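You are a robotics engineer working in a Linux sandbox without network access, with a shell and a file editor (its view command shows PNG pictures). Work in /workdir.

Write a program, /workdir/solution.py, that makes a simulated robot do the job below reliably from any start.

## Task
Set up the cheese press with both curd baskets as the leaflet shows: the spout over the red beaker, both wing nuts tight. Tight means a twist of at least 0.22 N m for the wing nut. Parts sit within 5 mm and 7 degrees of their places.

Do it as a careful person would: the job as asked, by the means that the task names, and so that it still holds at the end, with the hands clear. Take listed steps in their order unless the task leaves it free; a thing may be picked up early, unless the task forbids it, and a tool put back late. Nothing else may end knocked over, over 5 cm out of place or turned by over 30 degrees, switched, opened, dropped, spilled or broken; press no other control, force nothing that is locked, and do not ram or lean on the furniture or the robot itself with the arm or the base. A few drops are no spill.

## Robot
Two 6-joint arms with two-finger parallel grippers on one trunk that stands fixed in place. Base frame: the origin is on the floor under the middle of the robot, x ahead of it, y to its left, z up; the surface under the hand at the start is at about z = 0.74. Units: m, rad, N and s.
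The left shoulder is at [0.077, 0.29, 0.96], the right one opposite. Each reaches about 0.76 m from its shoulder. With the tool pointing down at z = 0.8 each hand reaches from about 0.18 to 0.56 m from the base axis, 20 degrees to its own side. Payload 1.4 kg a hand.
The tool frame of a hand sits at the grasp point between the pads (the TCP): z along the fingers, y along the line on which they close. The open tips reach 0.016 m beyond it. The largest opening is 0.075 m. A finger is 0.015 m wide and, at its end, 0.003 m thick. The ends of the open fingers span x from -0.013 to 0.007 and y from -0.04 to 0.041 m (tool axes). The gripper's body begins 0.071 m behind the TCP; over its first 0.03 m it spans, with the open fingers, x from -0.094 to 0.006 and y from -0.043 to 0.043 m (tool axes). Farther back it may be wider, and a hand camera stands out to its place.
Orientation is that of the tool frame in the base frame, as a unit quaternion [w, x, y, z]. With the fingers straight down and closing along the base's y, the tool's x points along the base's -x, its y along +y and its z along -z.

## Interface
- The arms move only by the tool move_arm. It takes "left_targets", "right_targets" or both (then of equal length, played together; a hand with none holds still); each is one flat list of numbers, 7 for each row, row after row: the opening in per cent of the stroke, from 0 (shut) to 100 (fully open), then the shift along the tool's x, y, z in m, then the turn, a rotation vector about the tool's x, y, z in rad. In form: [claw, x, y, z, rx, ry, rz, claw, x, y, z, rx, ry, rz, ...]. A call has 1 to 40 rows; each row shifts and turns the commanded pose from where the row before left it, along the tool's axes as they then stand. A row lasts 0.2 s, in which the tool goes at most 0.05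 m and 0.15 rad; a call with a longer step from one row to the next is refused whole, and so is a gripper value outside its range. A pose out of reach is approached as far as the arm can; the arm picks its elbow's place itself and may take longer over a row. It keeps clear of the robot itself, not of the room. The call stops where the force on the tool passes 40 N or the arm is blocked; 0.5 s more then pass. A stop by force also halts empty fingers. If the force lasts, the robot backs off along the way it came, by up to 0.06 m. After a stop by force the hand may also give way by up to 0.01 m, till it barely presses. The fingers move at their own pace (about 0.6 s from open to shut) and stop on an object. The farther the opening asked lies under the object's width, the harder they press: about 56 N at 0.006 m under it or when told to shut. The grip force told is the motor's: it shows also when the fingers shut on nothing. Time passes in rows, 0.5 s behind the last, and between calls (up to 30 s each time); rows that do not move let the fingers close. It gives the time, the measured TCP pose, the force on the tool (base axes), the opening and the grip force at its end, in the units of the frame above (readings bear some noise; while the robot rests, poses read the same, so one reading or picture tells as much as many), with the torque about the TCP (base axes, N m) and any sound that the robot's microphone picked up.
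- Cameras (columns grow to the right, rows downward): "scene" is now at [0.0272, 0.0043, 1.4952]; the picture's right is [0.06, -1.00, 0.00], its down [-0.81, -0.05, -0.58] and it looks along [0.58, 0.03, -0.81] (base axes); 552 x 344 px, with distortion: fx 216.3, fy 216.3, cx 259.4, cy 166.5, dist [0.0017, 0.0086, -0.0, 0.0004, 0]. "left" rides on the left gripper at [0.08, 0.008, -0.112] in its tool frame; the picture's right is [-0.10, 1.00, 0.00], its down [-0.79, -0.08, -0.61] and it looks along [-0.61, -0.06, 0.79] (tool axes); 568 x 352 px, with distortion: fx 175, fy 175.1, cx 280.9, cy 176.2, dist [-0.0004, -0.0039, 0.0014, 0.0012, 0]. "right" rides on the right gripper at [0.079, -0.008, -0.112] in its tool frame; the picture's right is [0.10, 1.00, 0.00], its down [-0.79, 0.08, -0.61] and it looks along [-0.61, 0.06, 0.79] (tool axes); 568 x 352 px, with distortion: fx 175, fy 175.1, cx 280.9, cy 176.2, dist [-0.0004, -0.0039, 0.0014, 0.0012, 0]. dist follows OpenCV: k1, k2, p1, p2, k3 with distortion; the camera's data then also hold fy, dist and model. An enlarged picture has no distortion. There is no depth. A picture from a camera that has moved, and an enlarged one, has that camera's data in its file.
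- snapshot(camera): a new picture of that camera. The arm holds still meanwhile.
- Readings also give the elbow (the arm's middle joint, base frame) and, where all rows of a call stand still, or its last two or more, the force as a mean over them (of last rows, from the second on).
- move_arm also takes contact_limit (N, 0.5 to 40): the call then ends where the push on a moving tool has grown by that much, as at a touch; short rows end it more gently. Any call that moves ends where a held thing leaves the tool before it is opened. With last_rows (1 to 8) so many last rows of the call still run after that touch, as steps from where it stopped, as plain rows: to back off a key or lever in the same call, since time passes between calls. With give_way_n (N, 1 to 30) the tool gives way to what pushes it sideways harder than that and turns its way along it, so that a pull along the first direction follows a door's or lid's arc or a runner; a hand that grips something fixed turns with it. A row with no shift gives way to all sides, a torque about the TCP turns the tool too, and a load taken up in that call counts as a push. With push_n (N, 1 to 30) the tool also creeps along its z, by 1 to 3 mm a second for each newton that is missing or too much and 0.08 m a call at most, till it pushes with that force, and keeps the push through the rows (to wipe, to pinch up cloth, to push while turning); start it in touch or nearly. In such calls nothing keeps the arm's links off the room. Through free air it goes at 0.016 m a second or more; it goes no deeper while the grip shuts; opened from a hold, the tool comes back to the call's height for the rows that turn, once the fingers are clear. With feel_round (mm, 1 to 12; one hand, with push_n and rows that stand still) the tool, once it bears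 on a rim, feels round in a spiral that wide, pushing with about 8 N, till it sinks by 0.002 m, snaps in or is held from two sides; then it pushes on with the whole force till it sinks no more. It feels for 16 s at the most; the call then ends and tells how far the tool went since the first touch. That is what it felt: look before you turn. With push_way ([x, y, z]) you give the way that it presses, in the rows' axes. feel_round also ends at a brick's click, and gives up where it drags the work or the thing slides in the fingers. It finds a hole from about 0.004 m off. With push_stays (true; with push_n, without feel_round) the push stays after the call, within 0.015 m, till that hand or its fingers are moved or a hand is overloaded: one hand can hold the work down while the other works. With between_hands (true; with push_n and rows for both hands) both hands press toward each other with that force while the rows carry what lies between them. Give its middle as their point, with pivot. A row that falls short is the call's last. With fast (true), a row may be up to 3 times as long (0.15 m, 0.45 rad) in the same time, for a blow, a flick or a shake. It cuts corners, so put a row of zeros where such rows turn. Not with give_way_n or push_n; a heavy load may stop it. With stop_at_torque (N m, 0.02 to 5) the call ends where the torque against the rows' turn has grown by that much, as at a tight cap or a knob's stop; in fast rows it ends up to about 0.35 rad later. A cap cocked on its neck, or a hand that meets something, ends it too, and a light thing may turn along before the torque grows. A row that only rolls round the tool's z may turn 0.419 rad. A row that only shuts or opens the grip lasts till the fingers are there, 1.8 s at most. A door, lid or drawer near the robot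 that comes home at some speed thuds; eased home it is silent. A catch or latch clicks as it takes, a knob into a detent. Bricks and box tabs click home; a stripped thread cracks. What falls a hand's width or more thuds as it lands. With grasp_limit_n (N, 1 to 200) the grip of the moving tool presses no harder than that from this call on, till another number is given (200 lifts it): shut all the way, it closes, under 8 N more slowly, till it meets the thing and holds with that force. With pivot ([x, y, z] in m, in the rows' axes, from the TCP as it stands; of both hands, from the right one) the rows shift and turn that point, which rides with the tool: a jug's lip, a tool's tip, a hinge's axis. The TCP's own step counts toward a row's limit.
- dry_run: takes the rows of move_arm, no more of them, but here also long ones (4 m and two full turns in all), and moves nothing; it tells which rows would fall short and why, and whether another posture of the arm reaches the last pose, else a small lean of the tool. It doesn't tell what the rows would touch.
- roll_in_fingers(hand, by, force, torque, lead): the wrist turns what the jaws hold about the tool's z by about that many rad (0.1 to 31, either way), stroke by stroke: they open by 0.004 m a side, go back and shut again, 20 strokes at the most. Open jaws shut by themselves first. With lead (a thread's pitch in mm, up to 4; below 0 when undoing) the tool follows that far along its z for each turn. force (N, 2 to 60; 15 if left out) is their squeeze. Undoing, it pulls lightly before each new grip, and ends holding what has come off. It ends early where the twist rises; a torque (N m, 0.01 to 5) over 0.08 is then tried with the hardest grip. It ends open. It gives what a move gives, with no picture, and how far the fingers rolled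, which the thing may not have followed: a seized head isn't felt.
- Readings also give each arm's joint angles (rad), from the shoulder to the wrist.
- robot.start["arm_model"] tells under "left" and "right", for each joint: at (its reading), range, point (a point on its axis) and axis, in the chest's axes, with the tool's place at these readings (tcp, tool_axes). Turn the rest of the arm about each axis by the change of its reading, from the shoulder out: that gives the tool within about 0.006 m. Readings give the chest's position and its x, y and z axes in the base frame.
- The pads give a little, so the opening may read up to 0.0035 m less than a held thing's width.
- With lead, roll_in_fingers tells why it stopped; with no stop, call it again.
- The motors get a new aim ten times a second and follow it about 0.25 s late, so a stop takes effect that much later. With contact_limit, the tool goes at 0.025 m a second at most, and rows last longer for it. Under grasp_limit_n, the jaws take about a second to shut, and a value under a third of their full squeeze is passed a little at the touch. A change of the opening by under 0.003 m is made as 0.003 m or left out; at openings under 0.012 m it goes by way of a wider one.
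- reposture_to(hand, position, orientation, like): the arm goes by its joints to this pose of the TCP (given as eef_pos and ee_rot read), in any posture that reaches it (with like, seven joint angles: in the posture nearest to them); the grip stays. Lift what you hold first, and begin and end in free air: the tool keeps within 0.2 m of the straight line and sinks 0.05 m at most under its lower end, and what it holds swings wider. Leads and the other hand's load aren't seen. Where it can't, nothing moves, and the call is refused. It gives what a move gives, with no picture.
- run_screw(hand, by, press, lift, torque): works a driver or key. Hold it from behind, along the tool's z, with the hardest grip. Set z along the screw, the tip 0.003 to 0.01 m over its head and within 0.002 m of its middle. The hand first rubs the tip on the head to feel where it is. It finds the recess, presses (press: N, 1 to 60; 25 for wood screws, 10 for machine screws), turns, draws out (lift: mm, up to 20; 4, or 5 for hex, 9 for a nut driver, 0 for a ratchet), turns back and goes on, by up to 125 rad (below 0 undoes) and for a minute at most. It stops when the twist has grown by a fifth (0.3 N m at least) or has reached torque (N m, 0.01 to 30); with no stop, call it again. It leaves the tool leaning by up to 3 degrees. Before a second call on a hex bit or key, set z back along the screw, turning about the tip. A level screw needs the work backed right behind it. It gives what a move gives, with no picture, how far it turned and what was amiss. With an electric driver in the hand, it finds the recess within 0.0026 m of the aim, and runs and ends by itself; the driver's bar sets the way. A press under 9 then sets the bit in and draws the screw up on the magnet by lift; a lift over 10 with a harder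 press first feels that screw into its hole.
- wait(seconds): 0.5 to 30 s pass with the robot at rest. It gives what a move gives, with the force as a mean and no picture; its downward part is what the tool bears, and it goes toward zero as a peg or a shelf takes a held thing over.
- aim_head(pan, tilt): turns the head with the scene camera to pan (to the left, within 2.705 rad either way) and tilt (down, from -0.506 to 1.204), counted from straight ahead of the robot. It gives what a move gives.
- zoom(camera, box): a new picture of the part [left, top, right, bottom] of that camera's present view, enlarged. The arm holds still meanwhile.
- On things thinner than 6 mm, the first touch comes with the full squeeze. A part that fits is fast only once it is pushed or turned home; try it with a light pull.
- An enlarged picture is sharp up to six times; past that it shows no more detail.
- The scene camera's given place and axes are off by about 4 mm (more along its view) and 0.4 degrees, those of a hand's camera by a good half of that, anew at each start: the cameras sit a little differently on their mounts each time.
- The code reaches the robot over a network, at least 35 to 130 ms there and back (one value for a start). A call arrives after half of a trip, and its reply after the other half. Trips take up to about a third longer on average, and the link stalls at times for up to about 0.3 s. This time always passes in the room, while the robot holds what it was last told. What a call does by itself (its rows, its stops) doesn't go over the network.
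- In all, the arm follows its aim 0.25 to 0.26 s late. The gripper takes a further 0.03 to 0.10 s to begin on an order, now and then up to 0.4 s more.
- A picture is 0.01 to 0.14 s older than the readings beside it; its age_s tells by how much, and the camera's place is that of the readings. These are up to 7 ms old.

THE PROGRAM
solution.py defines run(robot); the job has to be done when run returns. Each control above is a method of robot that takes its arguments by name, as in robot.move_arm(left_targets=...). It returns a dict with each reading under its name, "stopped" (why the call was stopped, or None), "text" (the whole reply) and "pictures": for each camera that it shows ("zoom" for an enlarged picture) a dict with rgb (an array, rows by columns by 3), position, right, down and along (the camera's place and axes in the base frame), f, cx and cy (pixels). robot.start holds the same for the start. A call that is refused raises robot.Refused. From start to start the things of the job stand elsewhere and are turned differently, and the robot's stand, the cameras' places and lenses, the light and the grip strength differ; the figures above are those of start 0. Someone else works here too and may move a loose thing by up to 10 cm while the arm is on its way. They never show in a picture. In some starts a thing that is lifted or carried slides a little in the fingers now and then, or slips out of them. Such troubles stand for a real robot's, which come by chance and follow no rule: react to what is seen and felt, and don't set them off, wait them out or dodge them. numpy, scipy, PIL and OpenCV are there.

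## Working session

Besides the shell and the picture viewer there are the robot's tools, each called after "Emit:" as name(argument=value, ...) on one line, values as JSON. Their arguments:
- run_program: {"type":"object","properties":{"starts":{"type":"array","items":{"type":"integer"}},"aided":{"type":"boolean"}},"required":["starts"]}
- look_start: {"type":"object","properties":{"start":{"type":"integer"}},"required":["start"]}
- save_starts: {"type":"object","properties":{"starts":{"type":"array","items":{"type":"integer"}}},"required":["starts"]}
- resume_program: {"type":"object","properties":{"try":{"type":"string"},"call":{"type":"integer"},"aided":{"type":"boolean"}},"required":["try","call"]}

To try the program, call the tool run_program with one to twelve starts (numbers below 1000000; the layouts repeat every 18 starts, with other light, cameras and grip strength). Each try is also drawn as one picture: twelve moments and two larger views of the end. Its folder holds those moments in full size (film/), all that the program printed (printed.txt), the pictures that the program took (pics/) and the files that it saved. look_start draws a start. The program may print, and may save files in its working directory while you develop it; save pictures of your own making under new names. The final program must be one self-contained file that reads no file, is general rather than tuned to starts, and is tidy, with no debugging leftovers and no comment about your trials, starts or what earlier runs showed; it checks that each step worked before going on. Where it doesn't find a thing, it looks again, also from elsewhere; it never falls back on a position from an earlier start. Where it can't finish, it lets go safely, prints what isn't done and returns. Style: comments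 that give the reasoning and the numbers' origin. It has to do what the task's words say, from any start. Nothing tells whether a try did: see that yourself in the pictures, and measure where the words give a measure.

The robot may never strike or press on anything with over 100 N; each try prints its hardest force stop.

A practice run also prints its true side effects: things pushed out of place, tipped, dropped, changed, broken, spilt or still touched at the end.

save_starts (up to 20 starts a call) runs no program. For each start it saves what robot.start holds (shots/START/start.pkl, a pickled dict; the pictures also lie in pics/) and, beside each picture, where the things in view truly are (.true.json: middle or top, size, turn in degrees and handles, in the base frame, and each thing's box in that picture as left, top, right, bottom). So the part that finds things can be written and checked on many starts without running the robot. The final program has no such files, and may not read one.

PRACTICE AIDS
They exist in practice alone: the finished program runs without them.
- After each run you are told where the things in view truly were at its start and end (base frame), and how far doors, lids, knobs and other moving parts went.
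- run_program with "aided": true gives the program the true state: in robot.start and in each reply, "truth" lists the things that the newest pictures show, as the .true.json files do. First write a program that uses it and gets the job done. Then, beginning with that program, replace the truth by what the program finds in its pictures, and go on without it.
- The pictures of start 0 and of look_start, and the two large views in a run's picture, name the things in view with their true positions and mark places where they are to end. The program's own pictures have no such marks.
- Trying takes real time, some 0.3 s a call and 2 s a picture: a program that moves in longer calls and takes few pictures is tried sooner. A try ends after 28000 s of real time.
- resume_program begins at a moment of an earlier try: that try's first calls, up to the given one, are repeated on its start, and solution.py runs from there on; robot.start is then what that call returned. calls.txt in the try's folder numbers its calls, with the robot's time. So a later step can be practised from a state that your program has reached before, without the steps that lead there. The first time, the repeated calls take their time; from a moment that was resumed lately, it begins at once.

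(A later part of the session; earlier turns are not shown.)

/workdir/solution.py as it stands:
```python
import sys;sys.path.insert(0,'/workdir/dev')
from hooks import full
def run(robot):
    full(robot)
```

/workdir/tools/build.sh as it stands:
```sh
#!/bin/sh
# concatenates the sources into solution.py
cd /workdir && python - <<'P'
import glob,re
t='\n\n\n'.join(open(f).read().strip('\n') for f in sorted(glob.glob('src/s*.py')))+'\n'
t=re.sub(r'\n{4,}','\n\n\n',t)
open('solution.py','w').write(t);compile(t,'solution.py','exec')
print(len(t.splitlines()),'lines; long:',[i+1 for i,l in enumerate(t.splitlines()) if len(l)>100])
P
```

Emit:
run_program(starts=[108,109,110,111,112,113,114,115,116,117,118,119])

```text
start 108: the program ran to its end; ended at 1664 s after 1455 calls; force stops 0; side effects: none; picture: runs/049_start108/film.png
truly, at the start (base frame, m): press base middle [0.414, 0.154, 0.851], turned 92.0 degrees; whey beaker middle [0.192, 0.127, 0.756], turned -53.0 degrees; spouted tray middle [0.246, -0.07, 0.749], turned -87.0 degrees; drip plate middle [0.447, -0.055, 0.752], turned -87.0 degrees; curd basket middle [0.268, 0.376, 0.766], turned 147.0 degrees; wooden follower middle [0.269, 0.523, 0.756], turned 83.0 degrees; curd basket middle [0.433, 0.396, 0.766], turned 158.0 degrees; wooden follower middle [0.464, 0.53, 0.756], turned 156.0 degrees; press bar middle [0.336, -0.304, 0.749], turned 12.0 degrees; steel washer middle [0.341, -0.194, 0.757], turned -102.0 degrees; steel washer middle [0.387, -0.204, 0.757], turned -102.0 degrees; wing nut middle [0.536, -0.1, 0.748], turned 101.0 degrees; wing nut middle [0.232, -0.171, 0.756], turned 33.0 degrees; parts board middle [0.317, -0.189, 0.748], turned -102.0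 degrees
truly, at the end (base frame, m): press base middle [0.414, 0.155, 0.851], turned 92.0 degrees; whey beaker middle [0.473, 0.158, 0.779], turned -84.0 degrees; spouted tray middle [0.4, 0.155, 0.806], turned 94.0 degrees; drip plate middle [0.391, 0.153, 0.867], turned -79.0 degrees; curd basket middle [0.391, 0.153, 0.891], turned -58.0 degrees; wooden follower middle [0.391, 0.153, 0.845], turned 86.0 degrees; curd basket middle [0.39, 0.153, 0.827], turned 64.0 degrees; wooden follower middle [0.391, 0.155, 0.909], turned 148.0 degrees; press bar middle [0.389, 0.154, 0.934], turned 92.0 degrees; steel washer middle [0.392, 0.066, 0.944], turned -38.0 degrees; steel washer middle [0.386, 0.242, 0.944], turned -29.0 degrees; wing nut middle [0.387, 0.242, 0.956], turned 50.0 degrees; wing nut middle [0.393, 0.066, 0.957], turned 137.0 degrees
The press is set up.

start 109: the program ran to its end; ended at 1754 s after 1576 calls; force stops 0; side effects: none; picture: runs/049_start109/film.png
truly, at the start (base frame, m): press base middle [0.451, 0.06, 0.851], turned -175.0 degrees; whey beaker middle [0.286, 0.012, 0.756], turned -163.0 degrees; spouted tray middle [0.297, -0.145, 0.749], turned -156.0 degrees; drip plate middle [0.519, -0.15, 0.752], turned -104.0 degrees; curd basket middle [0.287, 0.241, 0.766], turned 110.0 degrees; wooden follower middle [0.28, 0.418, 0.756], turned -92.0 degrees; curd basket middle [0.488, 0.248, 0.766], turned 9.0 degrees; wooden follower middle [0.559, 0.427, 0.756], turned -32.0 degrees; press bar middle [0.548, -0.377, 0.749], turned -176.0 degrees; steel washer middle [0.36, -0.291, 0.757], turned -93.0 degrees; steel washer middle [0.407, -0.293, 0.757], turned -93.0 degrees; wing nut middle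 [0.492, -0.257, 0.748], turned -90.0 degrees; wing nut middle [0.312, -0.288, 0.759], turned -93.0 degrees; parts board middle [0.335, -0.29, 0.748], turned -93.0 degrees
truly, at the end (base frame, m): press base middle [0.45, 0.063, 0.851], turned -176.0 degrees; whey beaker middle [0.445, 0.121, 0.779], turned 22.0 degrees; spouted tray middle [0.45, 0.049, 0.807], turned -176.0 degrees; drip plate middle [0.451, 0.037, 0.866], turned -93.0 degrees; curd basket middle [0.452, 0.036, 0.827], turned -131.0 degrees; wooden follower middle [0.451, 0.037, 0.845], turned 122.0 degrees; curd basket middle [0.451, 0.038, 0.891], turned 8.0 degrees; wooden follower middle [0.452, 0.037, 0.909], turned -79.0 degrees; press bar middle [0.452, 0.038, 0.934], turned -176.0 degrees; steel washer middle [0.364, 0.032, 0.943], turned -115.0 degrees; steel washer middle [0.539, 0.044, 0.944], turned -123.0 degrees; wing nut middle [0.364, 0.032, 0.956], turned 48.0 degrees; wing nut middle [0.539, 0.045, 0.956], turned 64.0 degrees
The press is set up.

start 110: the program ran to its end; ended at 1770 s after 1664 calls; force stops 0; side effects: none; picture: runs/049_start110/film.png
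truly, at the start (base frame, m): press base middle [0.368, 0.137, 0.851], turned 178.0 degrees; whey beaker middle [0.335, 0.47, 0.756], turned 92.0 degrees; spouted tray middle [0.24, -0.052, 0.749], turned -98.0 degrees; drip plate middle [0.421, -0.04, 0.752], turned -86.0 degrees; curd basket middle [0.361, 0.315, 0.766], turned 88.0 degrees; wooden follower middle [0.247, 0.615, 0.756], turned -179.0 degrees; curd basket middle [0.463, 0.475, 0.766], turned -121.0 degrees; wooden follower middle [0.514, 0.318, 0.756], turned -112.0 degrees; press bar middle [0.425, -0.355, 0.749], turned 6.0 degrees; steel washer middle [0.373, -0.194, 0.757], turned -92.0 degrees; steel washer middle [0.42, -0.195, 0.757], turned -92.0 degrees; wing nut middle [0.187, 0.05, 0.748], turned 147.0 degrees; wing nut middle [0.591, -0.121, 0.748], turned -75.0 degrees; parts board middle [0.348, -0.193, 0.748], turned -92.0 degrees; leaflet middle [0.706, 0.182, 0.873], turned -93.0 degrees
truly, at the end (base frame, m): press base middle [0.367, 0.139, 0.851], turned 178.0 degrees; whey beaker middle [0.369, 0.198, 0.779], turned 50.0 degrees; spouted tray middle [0.365, 0.125, 0.807], turned 178.0 degrees; drip plate middle [0.367, 0.114, 0.866], turned -88.0 degrees; curd basket middle [0.366, 0.115, 0.827], turned 71.0 degrees; wooden follower middle [0.366, 0.115, 0.845], turned 59.0 degrees; curd basket middle [0.366, 0.114, 0.891], turned 180.0 degrees; wooden follower middle [0.367, 0.114, 0.909], turned 166.0 degrees; press bar middle [0.367, 0.115, 0.934], turned -3.0 degrees; steel washer middle [0.454, 0.111, 0.944], turned -45.0 degrees; steel washer middle [0.278, 0.119, 0.943], turned -103.0 degrees; wing nut middle [0.454, 0.112, 0.956], turned -122.0 degrees; wing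 nut middle [0.278, 0.119, 0.956], turned -100.0 degrees
Trouble: the left arm was stopped in row 6 (left hand): the held thing left the tool; the commanded pose is now the measured one.
Trouble: the left arm was stopped in row 4 (left hand): the held thing left the tool; the commanded pose is now the measured one.
The press is set up.

start 111: the program ran to its end; ended at 1956 s after 1749 calls; force stops 0; side effects: none; picture: runs/049_start111/film.png
truly, at the start (base frame, m): press base middle [0.505, 0.175, 0.851], turned 89.0 degrees; whey beaker middle [0.309, 0.168, 0.756], turned -13.0 degrees; spouted tray middle [0.344, -0.066, 0.749], turned -85.0 degrees; drip plate middle [0.575, -0.042, 0.752], turned -128.0 degrees; curd basket middle [0.325, 0.278, 0.766], turned 147.0 degrees; wooden follower middle [0.311, 0.425, 0.756], turned 173.0 degrees; curd basket middle [0.46, 0.368, 0.766], turned -91.0 degrees; wooden follower middle [0.511, 0.544, 0.756], turned -16.0 degrees; press bar middle [0.433, -0.304, 0.749], turned -157.0 degrees; steel washer middle [0.456, -0.187, 0.757], turned -99.0 degrees; steel washer middle [0.502, -0.194, 0.757], turned -99.0 degrees; wing nut middle [0.298, -0.193, 0.748], turned -86.0 degrees; wing nut middle [0.607, -0.166, 0.748], turned -25.0 degrees; parts board middle [0.431, -0.183, 0.748], turned -99.0 degrees
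truly, at the end (base frame, m): press base middle [0.505, 0.175, 0.851], turned 89.0 degrees; whey beaker middle [0.564, 0.176, 0.779], turned 87.0 degrees; spouted tray middle [0.492, 0.176, 0.806], turned 89.0 degrees; drip plate middle [0.484, 0.176, 0.867], turned -119.0 degrees; curd basket middle [0.483, 0.175, 0.891], turned 82.0 degrees; wooden follower middle [0.483, 0.175, 0.845], turned 112.0 degrees; curd basket middle [0.482, 0.175, 0.827], turned -159.0 degrees; wooden follower middle [0.481, 0.175, 0.909], turned -57.0 degrees; press bar middle [0.481, 0.174, 0.934], turned 89.0 degrees; steel washer middle [0.483, 0.263, 0.944], turned -50.0 degrees; steel washer middle [0.48, 0.087, 0.944], turned -121.0 degrees; wing nut middle [0.48, 0.087, 0.956], turned -2.0 degrees; wing nut middle [0.482, 0.263, 0.957], turned 125.0 degrees
The press is set up.

start 112: the program ran to its end; ended at 1690 s after 1578 calls; force stops 0; side effects: none; picture: runs/049_start112/film.png
truly, at the start (base frame, m): press base middle [0.481, 0.145, 0.851], turned -85.0 degrees; whey beaker middle [0.255, 0.089, 0.756], turned 176.0 degrees; spouted tray middle [0.319, -0.055, 0.749], turned -90.0 degrees; drip plate middle [0.559, -0.06, 0.752], turned 14.0 degrees; curd basket middle [0.267, 0.265, 0.766], turned -120.0 degrees; wooden follower middle [0.314, 0.55, 0.756], turned 14.0 degrees; curd basket middle [0.569, 0.356, 0.766], turned 31.0 degrees; wooden follower middle [0.433, 0.453, 0.756], turned 78.0 degrees; press bar middle [0.311, -0.31, 0.749], turned 54.0 degrees; steel washer middle [0.42, -0.168, 0.757], turned -90.0 degrees; steel washer middle [0.467, -0.168, 0.757], turned -90.0 degrees; wing nut middle [0.213, -0.029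, 0.748], turned 90.0 degrees; wing nut middle [0.258, -0.152, 0.748], turned -60.0 degrees; parts board middle [0.395, -0.168, 0.748], turned -90.0 degrees
truly, at the end (base frame, m): press base middle [0.481, 0.145, 0.851], turned -85.0 degrees; whey beaker middle [0.423, 0.141, 0.779], turned -88.0 degrees; spouted tray middle [0.495, 0.146, 0.807], turned -85.0 degrees; drip plate middle [0.506, 0.147, 0.866], turned 33.0 degrees; curd basket middle [0.505, 0.147, 0.827], turned 94.0 degrees; wooden follower middle [0.506, 0.147, 0.845], turned -71.0 degrees; curd basket middle [0.505, 0.148, 0.891], turned 28.0 degrees; wooden follower middle [0.505, 0.147, 0.909], turned 62.0 degrees; press bar middle [0.505, 0.147, 0.934], turned -85.0 degrees; steel washer middle [0.497, 0.236, 0.943], turned -61.0 degrees; steel washer middle [0.512, 0.059, 0.944], turned -56.0 degrees; wing nut middle [0.513, 0.06, 0.956], turned 65.0 degrees; wing nut middle [0.497, 0.235, 0.956], turned -136.0 degrees
The press is set up.

start 113: the program ran to its end; ended at 1827 s after 1643 calls; force stops 0; side effects: none; picture: runs/049_start113/film.png
truly, at the start (base frame, m): press base middle [0.444, 0.059, 0.851], turned 89.0 degrees; whey beaker middle [0.593, 0.113, 0.756], turned -152.0 degrees; spouted tray middle [0.404, -0.16, 0.749], turned -86.0 degrees; drip plate middle [0.638, -0.062, 0.752], turned -112.0 degrees; curd basket middle [0.41, 0.289, 0.766], turned -93.0 degrees; wooden follower middle [0.43, 0.435, 0.756], turned 109.0 degrees; curd basket middle [0.566, 0.293, 0.766], turned -111.0 degrees; wooden follower middle [0.673, 0.436, 0.756], turned 65.0 degrees; press bar middle [0.485, -0.335, 0.749], turned 3.0 degrees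; steel washer middle [0.484, -0.269, 0.757], turned -90.0 degrees; steel washer middle [0.531, -0.269, 0.757], turned -90.0 degrees; wing nut middle [0.574, -0.205, 0.748], turned -151.0 degrees; wing nut middle [0.624, -0.271, 0.748], turned -153.0 degrees; parts board middle [0.459, -0.269, 0.748], turned -90.0 degrees
truly, at the end (base frame, m): press base middle [0.443, 0.057, 0.851], turned 88.0 degrees; spouted tray middle [0.43, 0.058, 0.807], turned 89.0 degrees; drip plate middle [0.419, 0.059, 0.866], turned -92.0 degrees; curd basket middle [0.42, 0.058, 0.827], turned -152.0 degrees; wooden follower middle [0.42, 0.06, 0.845], turned 57.0 degrees; curd basket middle [0.421, 0.059, 0.891], turned -167.0 degrees; wooden follower middle [0.421, 0.058, 0.909], turned 14.0 degrees; press bar middle [0.42, 0.058, 0.934], turned 88.0 degrees; steel washer middle [0.417, -0.03, 0.943], turned -126.0 degrees; wing nut middle [0.422, 0.146, 0.956], turned 96.0 degrees; wing nut middle [0.416, -0.03, 0.956], turned 64.0 degrees
Trouble: something holds the right hand back.
The press is set up.

start 114: the program ran to its end; ended at 1842 s after 1570 calls; force stops 0; side effects: none; picture: runs/049_start114/film.png
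truly, at the start (base frame, m): press base middle [0.502, 0.063, 0.851], turned -96.0 degrees; whey beaker middle [0.349, 0.096, 0.756], turned -36.0 degrees; spouted tray middle [0.362, -0.14, 0.749], turned -96.0 degrees; drip plate middle [0.56, -0.153, 0.752], turned -62.0 degrees; curd basket middle [0.34, 0.27, 0.766], turned -73.0 degrees; wooden follower middle [0.429, 0.508, 0.756], turned -114.0 degrees; curd basket middle [0.5, 0.255, 0.766], turned -90.0 degrees; wooden follower middle [0.579, 0.402, 0.756], turned 132.0 degrees; press bar middle [0.394, -0.347, 0.749], turned 8.0 degrees; steel washer middle [0.47, -0.268, 0.757], turned -90.0 degrees; steel washer middle [0.517, -0.268, 0.757], turned -90.0 degrees; wing nut middle [0.553, -0.328, 0.748], turned 17.0 degrees; wing nut middle [0.273, 0.056, 0.748], turned -99.0 degrees; parts board middle [0.445, -0.268, 0.748], turned -90.0 degrees
truly, at the end (base frame, m): press base middle [0.501, 0.061, 0.851], turned -97.0 degrees; whey beaker middle [0.442, 0.07, 0.779], turned -32.0 degrees; spouted tray middle [0.515, 0.059, 0.807], turned -97.0 degrees; drip plate middle [0.527, 0.058, 0.866], turned -60.0 degrees; curd basket middle [0.525, 0.059, 0.827], turned 139.0 degrees; wooden follower middle [0.526, 0.059, 0.845], turned -172.0 degrees; curd basket middle [0.526, 0.058, 0.891], turned -88.0 degrees; wooden follower middle [0.525, 0.058, 0.909], turned 96.0 degrees; press bar middle [0.525, 0.058, 0.934], turned 83.0 degrees; steel washer middle [0.515, -0.028, 0.943], turned -127.0 degrees; steel washer middle [0.536, 0.147, 0.944], turned -115.0 degrees; wing nut middle [0.535, 0.146, 0.956], turned 98.0 degrees; wing nut middle [0.514, -0.029, 0.956], turned -147.0 degrees
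Trouble: the right arm was stopped in row 6 (right hand): the held thing left the tool; the commanded pose is now the measured one.
The press is set up.

start 115: the program ran to its end; ended at 2219 s after 2101 calls; force stops 0; side effects: none; picture: runs/049_start115/film.png
truly, at the start (base frame, m): press base middle [0.526, 0.05, 0.851], turned -90.0 degrees; whey beaker middle [0.341, 0.142, 0.756], turned 155.0 degrees; spouted tray middle [0.42, -0.151, 0.749], turned -86.0 degrees; drip plate middle [0.647, -0.155, 0.752], turned 84.0 degrees; curd basket middle [0.385, 0.316, 0.766], turned 2.0 degrees; wooden follower middle [0.382, 0.474, 0.756], turned -30.0 degrees; curd basket middle [0.596, 0.243, 0.766], turned -159.0 degrees; wooden follower middle [0.623, 0.407, 0.756], turned 83.0 degrees; press bar middle [0.493, -0.438, 0.749], turned -62.0 degrees; steel washer middle [0.468, -0.254, 0.757], turned -89.0 degrees; steel washer middle [0.515, -0.253, 0.757], turned -89.0 degrees; wing nut middle [0.545, -0.126, 0.748], turned 120.0 degrees; wing nut middle [0.352, -0.35, 0.748], turned 38.0 degrees; parts board middle [0.443, -0.255, 0.748], turned -89.0 degrees
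truly, at the end (base frame, m): press base middle [0.509, 0.038, 0.851], turned -100.0 degrees; whey beaker middle [0.451, 0.048, 0.779], turned -126.0 degrees; spouted tray middle [0.523, 0.037, 0.807], turned -100.0 degrees; drip plate middle [0.536, 0.033, 0.866], turned 96.0 degrees; curd basket middle [0.534, 0.034, 0.827], turned -117.0 degrees; wooden follower middle [0.535, 0.033, 0.845], turned -151.0 degrees; curd basket middle [0.535, 0.033, 0.891], turned -150.0 degrees; wooden follower middle [0.536, 0.035, 0.909], turned 43.0 degrees; press bar middle [0.533, 0.034, 0.934], turned 80.0 degrees; steel washer middle [0.518, -0.052, 0.943], turned -130.0 degrees; steel washer middle [0.549, 0.121, 0.944], turned 2.0 degrees; wing nut middle [0.517, -0.053, 0.956], turned -112.0 degrees; wing nut middle [0.548, 0.121, 0.956], turned 124.0 degrees
Trouble: the wing nut is not where it was.
The press is set up.

start 116: the program ran to its end; ended at 1746 s after 1544 calls; force stops 0; side effects: none; picture: runs/049_start116/film.png
truly, at the start (base frame, m): press base middle [0.446, 0.204, 0.851], turned -79.0 degrees; whey beaker middle [0.279, 0.246, 0.756], turned 130.0 degrees; spouted tray middle [0.407, 0.002, 0.749], turned -85.0 degrees; drip plate middle [0.334, -0.265, 0.752], turned -83.0 degrees; curd basket middle [0.336, 0.471, 0.766], turned 155.0 degrees; wooden follower middle [0.32, 0.655, 0.756], turned -40.0 degrees; curd basket middle [0.52, 0.421, 0.766], turned 3.0 degrees; wooden follower middle [0.617, 0.556, 0.756], turned -119.0 degrees; press bar middle [0.506, -0.235, 0.749], turned -103.0 degrees; steel washer middle [0.336, -0.113, 0.757], turned -96.0 degrees; steel washer middle [0.383, -0.117,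 0.757], turned -96.0 degrees; wing nut middle [0.274, -0.116, 0.756], turned -51.0 degrees; wing nut middle [0.283, 0.035, 0.748], turned -9.0 degrees; parts board middle [0.311, -0.11, 0.748], turned -96.0 degrees; leaflet middle [0.722, 0.17, 0.873], turned -96.0 degrees
truly, at the end (base frame, m): press base middle [0.447, 0.205, 0.851], turned -79.0 degrees; whey beaker middle [0.389, 0.193, 0.779], turned 71.0 degrees; spouted tray middle [0.46, 0.207, 0.807], turned -79.0 degrees; drip plate middle [0.472, 0.208, 0.866], turned -32.0 degrees; curd basket middle [0.471, 0.21, 0.827], turned 70.0 degrees; wooden follower middle [0.471, 0.209, 0.845], turned -100.0 degrees; curd basket middle [0.47, 0.21, 0.891], turned -9.0 degrees; wooden follower middle [0.47, 0.209, 0.909], turned -159.0 degrees; press bar middle [0.47, 0.209, 0.934], turned 101.0 degrees; steel washer middle [0.453, 0.295, 0.943], turned -49.0 degrees; steel washer middle [0.486, 0.123, 0.944], turned -105.0 degrees; wing nut middle [0.453, 0.296, 0.956], turned -135.0 degrees; wing nut middle [0.487, 0.123, 0.956], turned 56.0 degrees
Trouble: the bar is not where it was.
The press is set up.

start 117: the program ran to its end; ended at 1798 s after 1679 calls; force stops 0; side effects: none; picture: runs/049_start117/film.png
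truly, at the start (base frame, m): press base middle [0.38, 0.067, 0.851], turned -10.0 degrees; whey beaker middle [0.317, 0.27, 0.756], turned 166.0 degrees; spouted tray middle [0.233, -0.132, 0.749], turned -97.0 degrees; drip plate middle [0.456, -0.124, 0.752], turned -81.0 degrees; curd basket middle [0.21, 0.293, 0.766], turned -175.0 degrees; wooden follower middle [0.278, 0.448, 0.756], turned 136.0 degrees; curd basket middle [0.455, 0.264, 0.766], turned 109.0 degrees; wooden follower middle [0.526, 0.427, 0.756], turned -2.0 degrees; press bar middle [0.339, -0.338, 0.749], turned -173.0 degrees; steel washer middle [0.356, -0.24, 0.757], turned -88.0 degrees; steel washer middle [0.403, -0.238, 0.757], turned -88.0 degrees; wing nut middle [0.239, -0.408, 0.748], turned 170.0 degrees; wing nut middle [0.547, -0.229, 0.748], turned 145.0 degrees; parts board middle [0.331, -0.24, 0.748], turned -88.0 degrees; leaflet middle [0.707, 0.081, 0.873], turned -80.0 degrees
truly, at the end (base frame, m): press base middle [0.38, 0.069, 0.851], turned -11.0 degrees; whey beaker middle [0.37, 0.011, 0.779], turned 96.0 degrees; spouted tray middle [0.382, 0.083, 0.806], turned -11.0 degrees; drip plate middle [0.386, 0.093, 0.867], turned -77.0 degrees; curd basket middle [0.386, 0.092, 0.891], turned 33.0 degrees; wooden follower middle [0.385, 0.092, 0.845], turned -15.0 degrees; curd basket middle [0.385, 0.093, 0.827], turned 92.0 degrees; wooden follower middle [0.386, 0.092, 0.909], turned -43.0 degrees; press bar middle [0.385, 0.092, 0.934], turned -11.0 degrees; steel washer middle [0.47, 0.075, 0.944], turned -35.0 degrees; steel washer middle [0.298, 0.109, 0.944], turned -100.0 degrees; wing nut middle [0.471, 0.076, 0.957], turned 158.0 degrees; wing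 nut middle [0.298, 0.108, 0.956], turned 62.0 degrees
Trouble: the beaker is not seen in the hand.
The press is set up.

start 118: the program ran to its end; ended at 1771 s after 1699 calls; force stops 0; side effects: none; picture: runs/049_start118/film.png
truly, at the start (base frame, m): press base middle [0.331, 0.072, 0.851], turned -88.0 degrees; whey beaker middle [0.506, 0.132, 0.756], turned -121.0 degrees; spouted tray middle [0.229, -0.134, 0.749], turned -105.0 degrees; drip plate middle [0.536, -0.047, 0.752], turned -83.0 degrees; curd basket middle [0.253, 0.281, 0.766], turned 4.0 degrees; wooden follower middle [0.288, 0.457, 0.756], turned -136.0 degrees; curd basket middle [0.471, 0.31, 0.766], turned 65.0 degrees; wooden follower middle [0.526, 0.464, 0.756], turned 173.0 degrees; press bar middle [0.404, -0.439, 0.749], turned 138.0 degrees; steel washer middle [0.452, -0.165, 0.757], turned -84.0 degrees; steel washer middle [0.498, -0.16, 0.757], turned -84.0 degrees; wing nut middle [0.18, 0.112, 0.748], turned 65.0 degrees; wing nut middle [0.431, -0.292, 0.748], turned 162.0 degrees; parts board middle [0.427, -0.168, 0.748], turned -84.0 degrees; leaflet middle [0.725, 0.17, 0.873], turned -86.0 degrees
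truly, at the end (base frame, m): press base middle [0.33, 0.071, 0.851], turned -89.0 degrees; whey beaker middle [0.272, 0.07, 0.779], turned -131.0 degrees; spouted tray middle [0.344, 0.073, 0.806], turned -92.0 degrees; drip plate middle [0.355, 0.075, 0.867], turned -46.0 degrees; curd basket middle [0.354, 0.074, 0.891], turned 150.0 degrees; wooden follower middle [0.355, 0.074, 0.845], turned 125.0 degrees; curd basket middle [0.354, 0.073, 0.827], turned -1.0 degrees; wooden follower middle [0.353, 0.075, 0.909], turned 75.0 degrees; press bar middle [0.354, 0.072, 0.934], turned -89.0 degrees; steel washer middle [0.355, -0.016, 0.944], turned -103.0 degrees; steel washer middle [0.352, 0.16, 0.944], turned -97.0 degrees; wing nut middle [0.353, 0.16, 0.956], turned -16.0 degrees; wing nut middle [0.356, -0.016, 0.957], turned -152.0 degrees
The press is set up.

start 119: the program ran to its end; ended at 1610 s after 1502 calls; force stops 0; side effects: none; picture: runs/049_start119/film.png
truly, at the start (base frame, m): press base middle [0.426, 0.15, 0.851], turned -90.0 degrees; whey beaker middle [0.263, 0.215, 0.756], turned -106.0 degrees; spouted tray middle [0.305, -0.048, 0.749], turned -91.0 degrees; drip plate middle [0.499, -0.065, 0.752], turned -90.0 degrees; curd basket middle [0.41, 0.363, 0.766], turned -81.0 degrees; wooden follower middle [0.352, 0.538, 0.756], turned 167.0 degrees; curd basket middle [0.563, 0.355, 0.766], turned -1.0 degrees; wooden follower middle [0.49, 0.561, 0.756], turned -41.0 degrees; press bar middle [0.447, -0.3, 0.749], turned -178.0 degrees; steel washer middle [0.531, -0.205, 0.757], turned -81.0 degrees; steel washer middle [0.578, -0.197, 0.757], turned -81.0 degrees; wing nut middle [0.32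, -0.204, 0.748], turned -130.0 degrees; wing nut middle [0.59, 0.114, 0.748], turned 38.0 degrees; parts board middle [0.506, -0.208, 0.748], turned -81.0 degrees
truly, at the end (base frame, m): press base middle [0.426, 0.15, 0.851], turned -90.0 degrees; whey beaker middle [0.367, 0.151, 0.779], turned -16.0 degrees; spouted tray middle [0.441, 0.15, 0.807], turned -90.0 degrees; drip plate middle [0.453, 0.15, 0.866], turned -84.0 degrees; curd basket middle [0.45, 0.15, 0.827], turned -161.0 degrees; wooden follower middle [0.452, 0.15, 0.845], turned 96.0 degrees; curd basket middle [0.45, 0.151, 0.891], turned -1.0 degrees; wooden follower middle [0.45, 0.151, 0.909], turned -91.0 degrees; press bar middle [0.45, 0.151, 0.934], turned -90.0 degrees; steel washer middle [0.451, 0.063, 0.943], turned 25.0 degrees; steel washer middle [0.45, 0.239, 0.944], turned 21.0 degrees; wing nut middle [0.45, 0.238, 0.956], turned 90.0 degrees; wing nut middle [0.45, 0.062, 0.956], turned -162.0 degrees
The press is set up.
```

```bash
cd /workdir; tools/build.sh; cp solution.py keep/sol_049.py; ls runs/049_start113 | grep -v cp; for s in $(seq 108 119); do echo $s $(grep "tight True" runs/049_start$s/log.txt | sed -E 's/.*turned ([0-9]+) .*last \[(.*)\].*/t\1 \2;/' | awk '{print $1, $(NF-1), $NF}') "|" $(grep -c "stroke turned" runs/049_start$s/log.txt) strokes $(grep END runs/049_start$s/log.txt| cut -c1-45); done
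```

```text
2531 lines; long: []
calls.txt
film
film.png
fits
log.txt
pics
printed.txt
solution.py
108 t38 0.4 0.67; t30 0.5 0.56; t6 0.56 0.71; | 50 strokes [1455 1664s 2840] END cpu 145 MB 308
109 t30 0.2 0.66; t18 0.19 0.56; t12 0.17 0.83; | 54 strokes [1576 1754s 3001] END cpu 152 MB 298
110 t6 0.6 ; t36 0.49 0.67; t6 0.67 0.59; | 53 strokes [1664 1770s 2993] END cpu 158 MB 396
111 t50 0.05 0.57; t12 0.51 0.63; t42 0.47 0.69; | 56 strokes [1749 1956s 3251] END cpu 136 MB 284
112 t66 0.15 0.56; t18 0.21 0.61; t18 0.2 0.64; | 53 strokes [1578 1690s 2818] END cpu 136 MB 297
113 t52 0.49 0.66; t6 0.06 0.76; t42 0.45 0.65; | 55 strokes [1643 1827s 3104] END cpu 137 MB 316
114 t38 0.53 0.57; t6 0.38 0.66; t38 0.58 0.86; | 53 strokes [1570 1842s 3166] END cpu 171 MB 328
115 t74 0.26 0.63; t101 0.09 1.12; t42 0.28 0.97; | 52 strokes [2101 2218s 3609] END cpu 155 MB 280
116 t72 0.16 0.59; t32 0.17 0.55; t6 0.55 0.66; | 53 strokes [1544 1746s 3081] END cpu 158 MB 293
117 t20 0.3 0.62; t72 0.7 ; t8 0.57 0.69; | 52 strokes [1679 1798s 3015] END cpu 134 MB 393
118 t32 0.52 0.54; t10 0.45 0.62; t36 0.53 0.65; | 52 strokes [1699 1771s 2994] END cpu 138 MB 382
119 t70 0.52 0.72; t24 0.56 0.65; t26 0.7 ; | 53 strokes [1502 1609s 2778] END cpu 132 MB 329
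```

View /workdir/runs/049_start113/film.png

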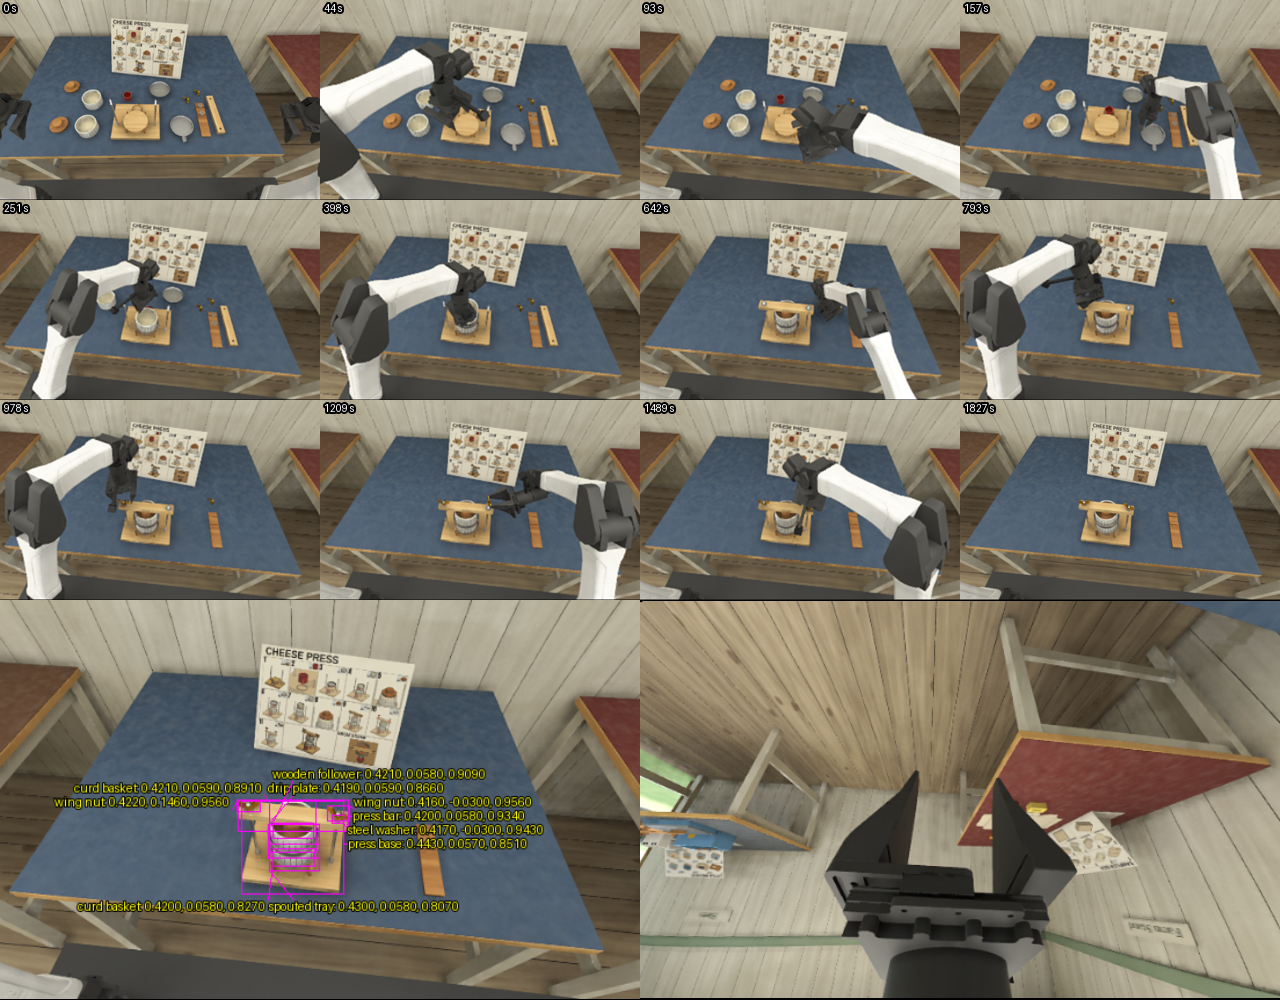

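```bash
cd /workdir; ls; wc -l solution.py src/*.py; cmp solution.py keep/sol_049.py && echo same
```

```text
dev
keep
pics
runs
shots
solution.py
src
start0
tools
view
  2531 solution.py
    36 src/s0_head.py
    88 src/s1_geometry.py
   194 src/s2_shapes.py
   126 src/s3_belief.py
   334 src/s4_arm.py
   217 src/s5_vision.py
   265 src/s6_world.py
   205 src/s6x_search.py
   191 src/s7_grasps.py
   117 src/s8_swing.py
   759 src/s9_job.py
  5063 total
same
```

```bash
cd /workdir; cat tools/lg.sh; ls tries 2>/dev/null | tail -30; ls | head -50
```

```text
#!/bin/bash
# lg.sh run from to [pattern]  -> log lines between calls
awk -v a=$2 -v b=$3 '{n=substr($0,2,4)+0; if(n>=a&&n<=b) print}' /workdir/runs/$1/log.txt | grep -E "${4:-.}" | sed -E 's/^\[ *([0-9]+) +[0-9]+s +[0-9]+\]/\1/; s/ +/ /g; s/\[ /[/g' | cut -c1-${W:-170}
dev
keep
pics
runs
shots
solution.py
src
start0
tools
view
```

```bash
cd /workdir; grep -n -i -E "trouble|holds the|not seen" runs/049_start113/log.txt | head; echo; grep -n -i -E "trouble|not seen" runs/049_start117/log.txt | head; cat runs/049_start113/printed.txt | head -30; cat runs/049_start117/printed.txt | head -30
```

```text
1098:[1481  1649s 2751] !! TROUBLE something holds the right hand back @ settle:304 < enter:67 < bite:84 < stroke:97 < screw:742

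79:[ 143   168s  229] !! TROUBLE the beaker is not seen in the hand @ watch:415 < set_down:434 < move:366
Trouble: something holds the right hand back.
The press is set up.
Trouble: the beaker is not seen in the hand.
The press is set up.
```

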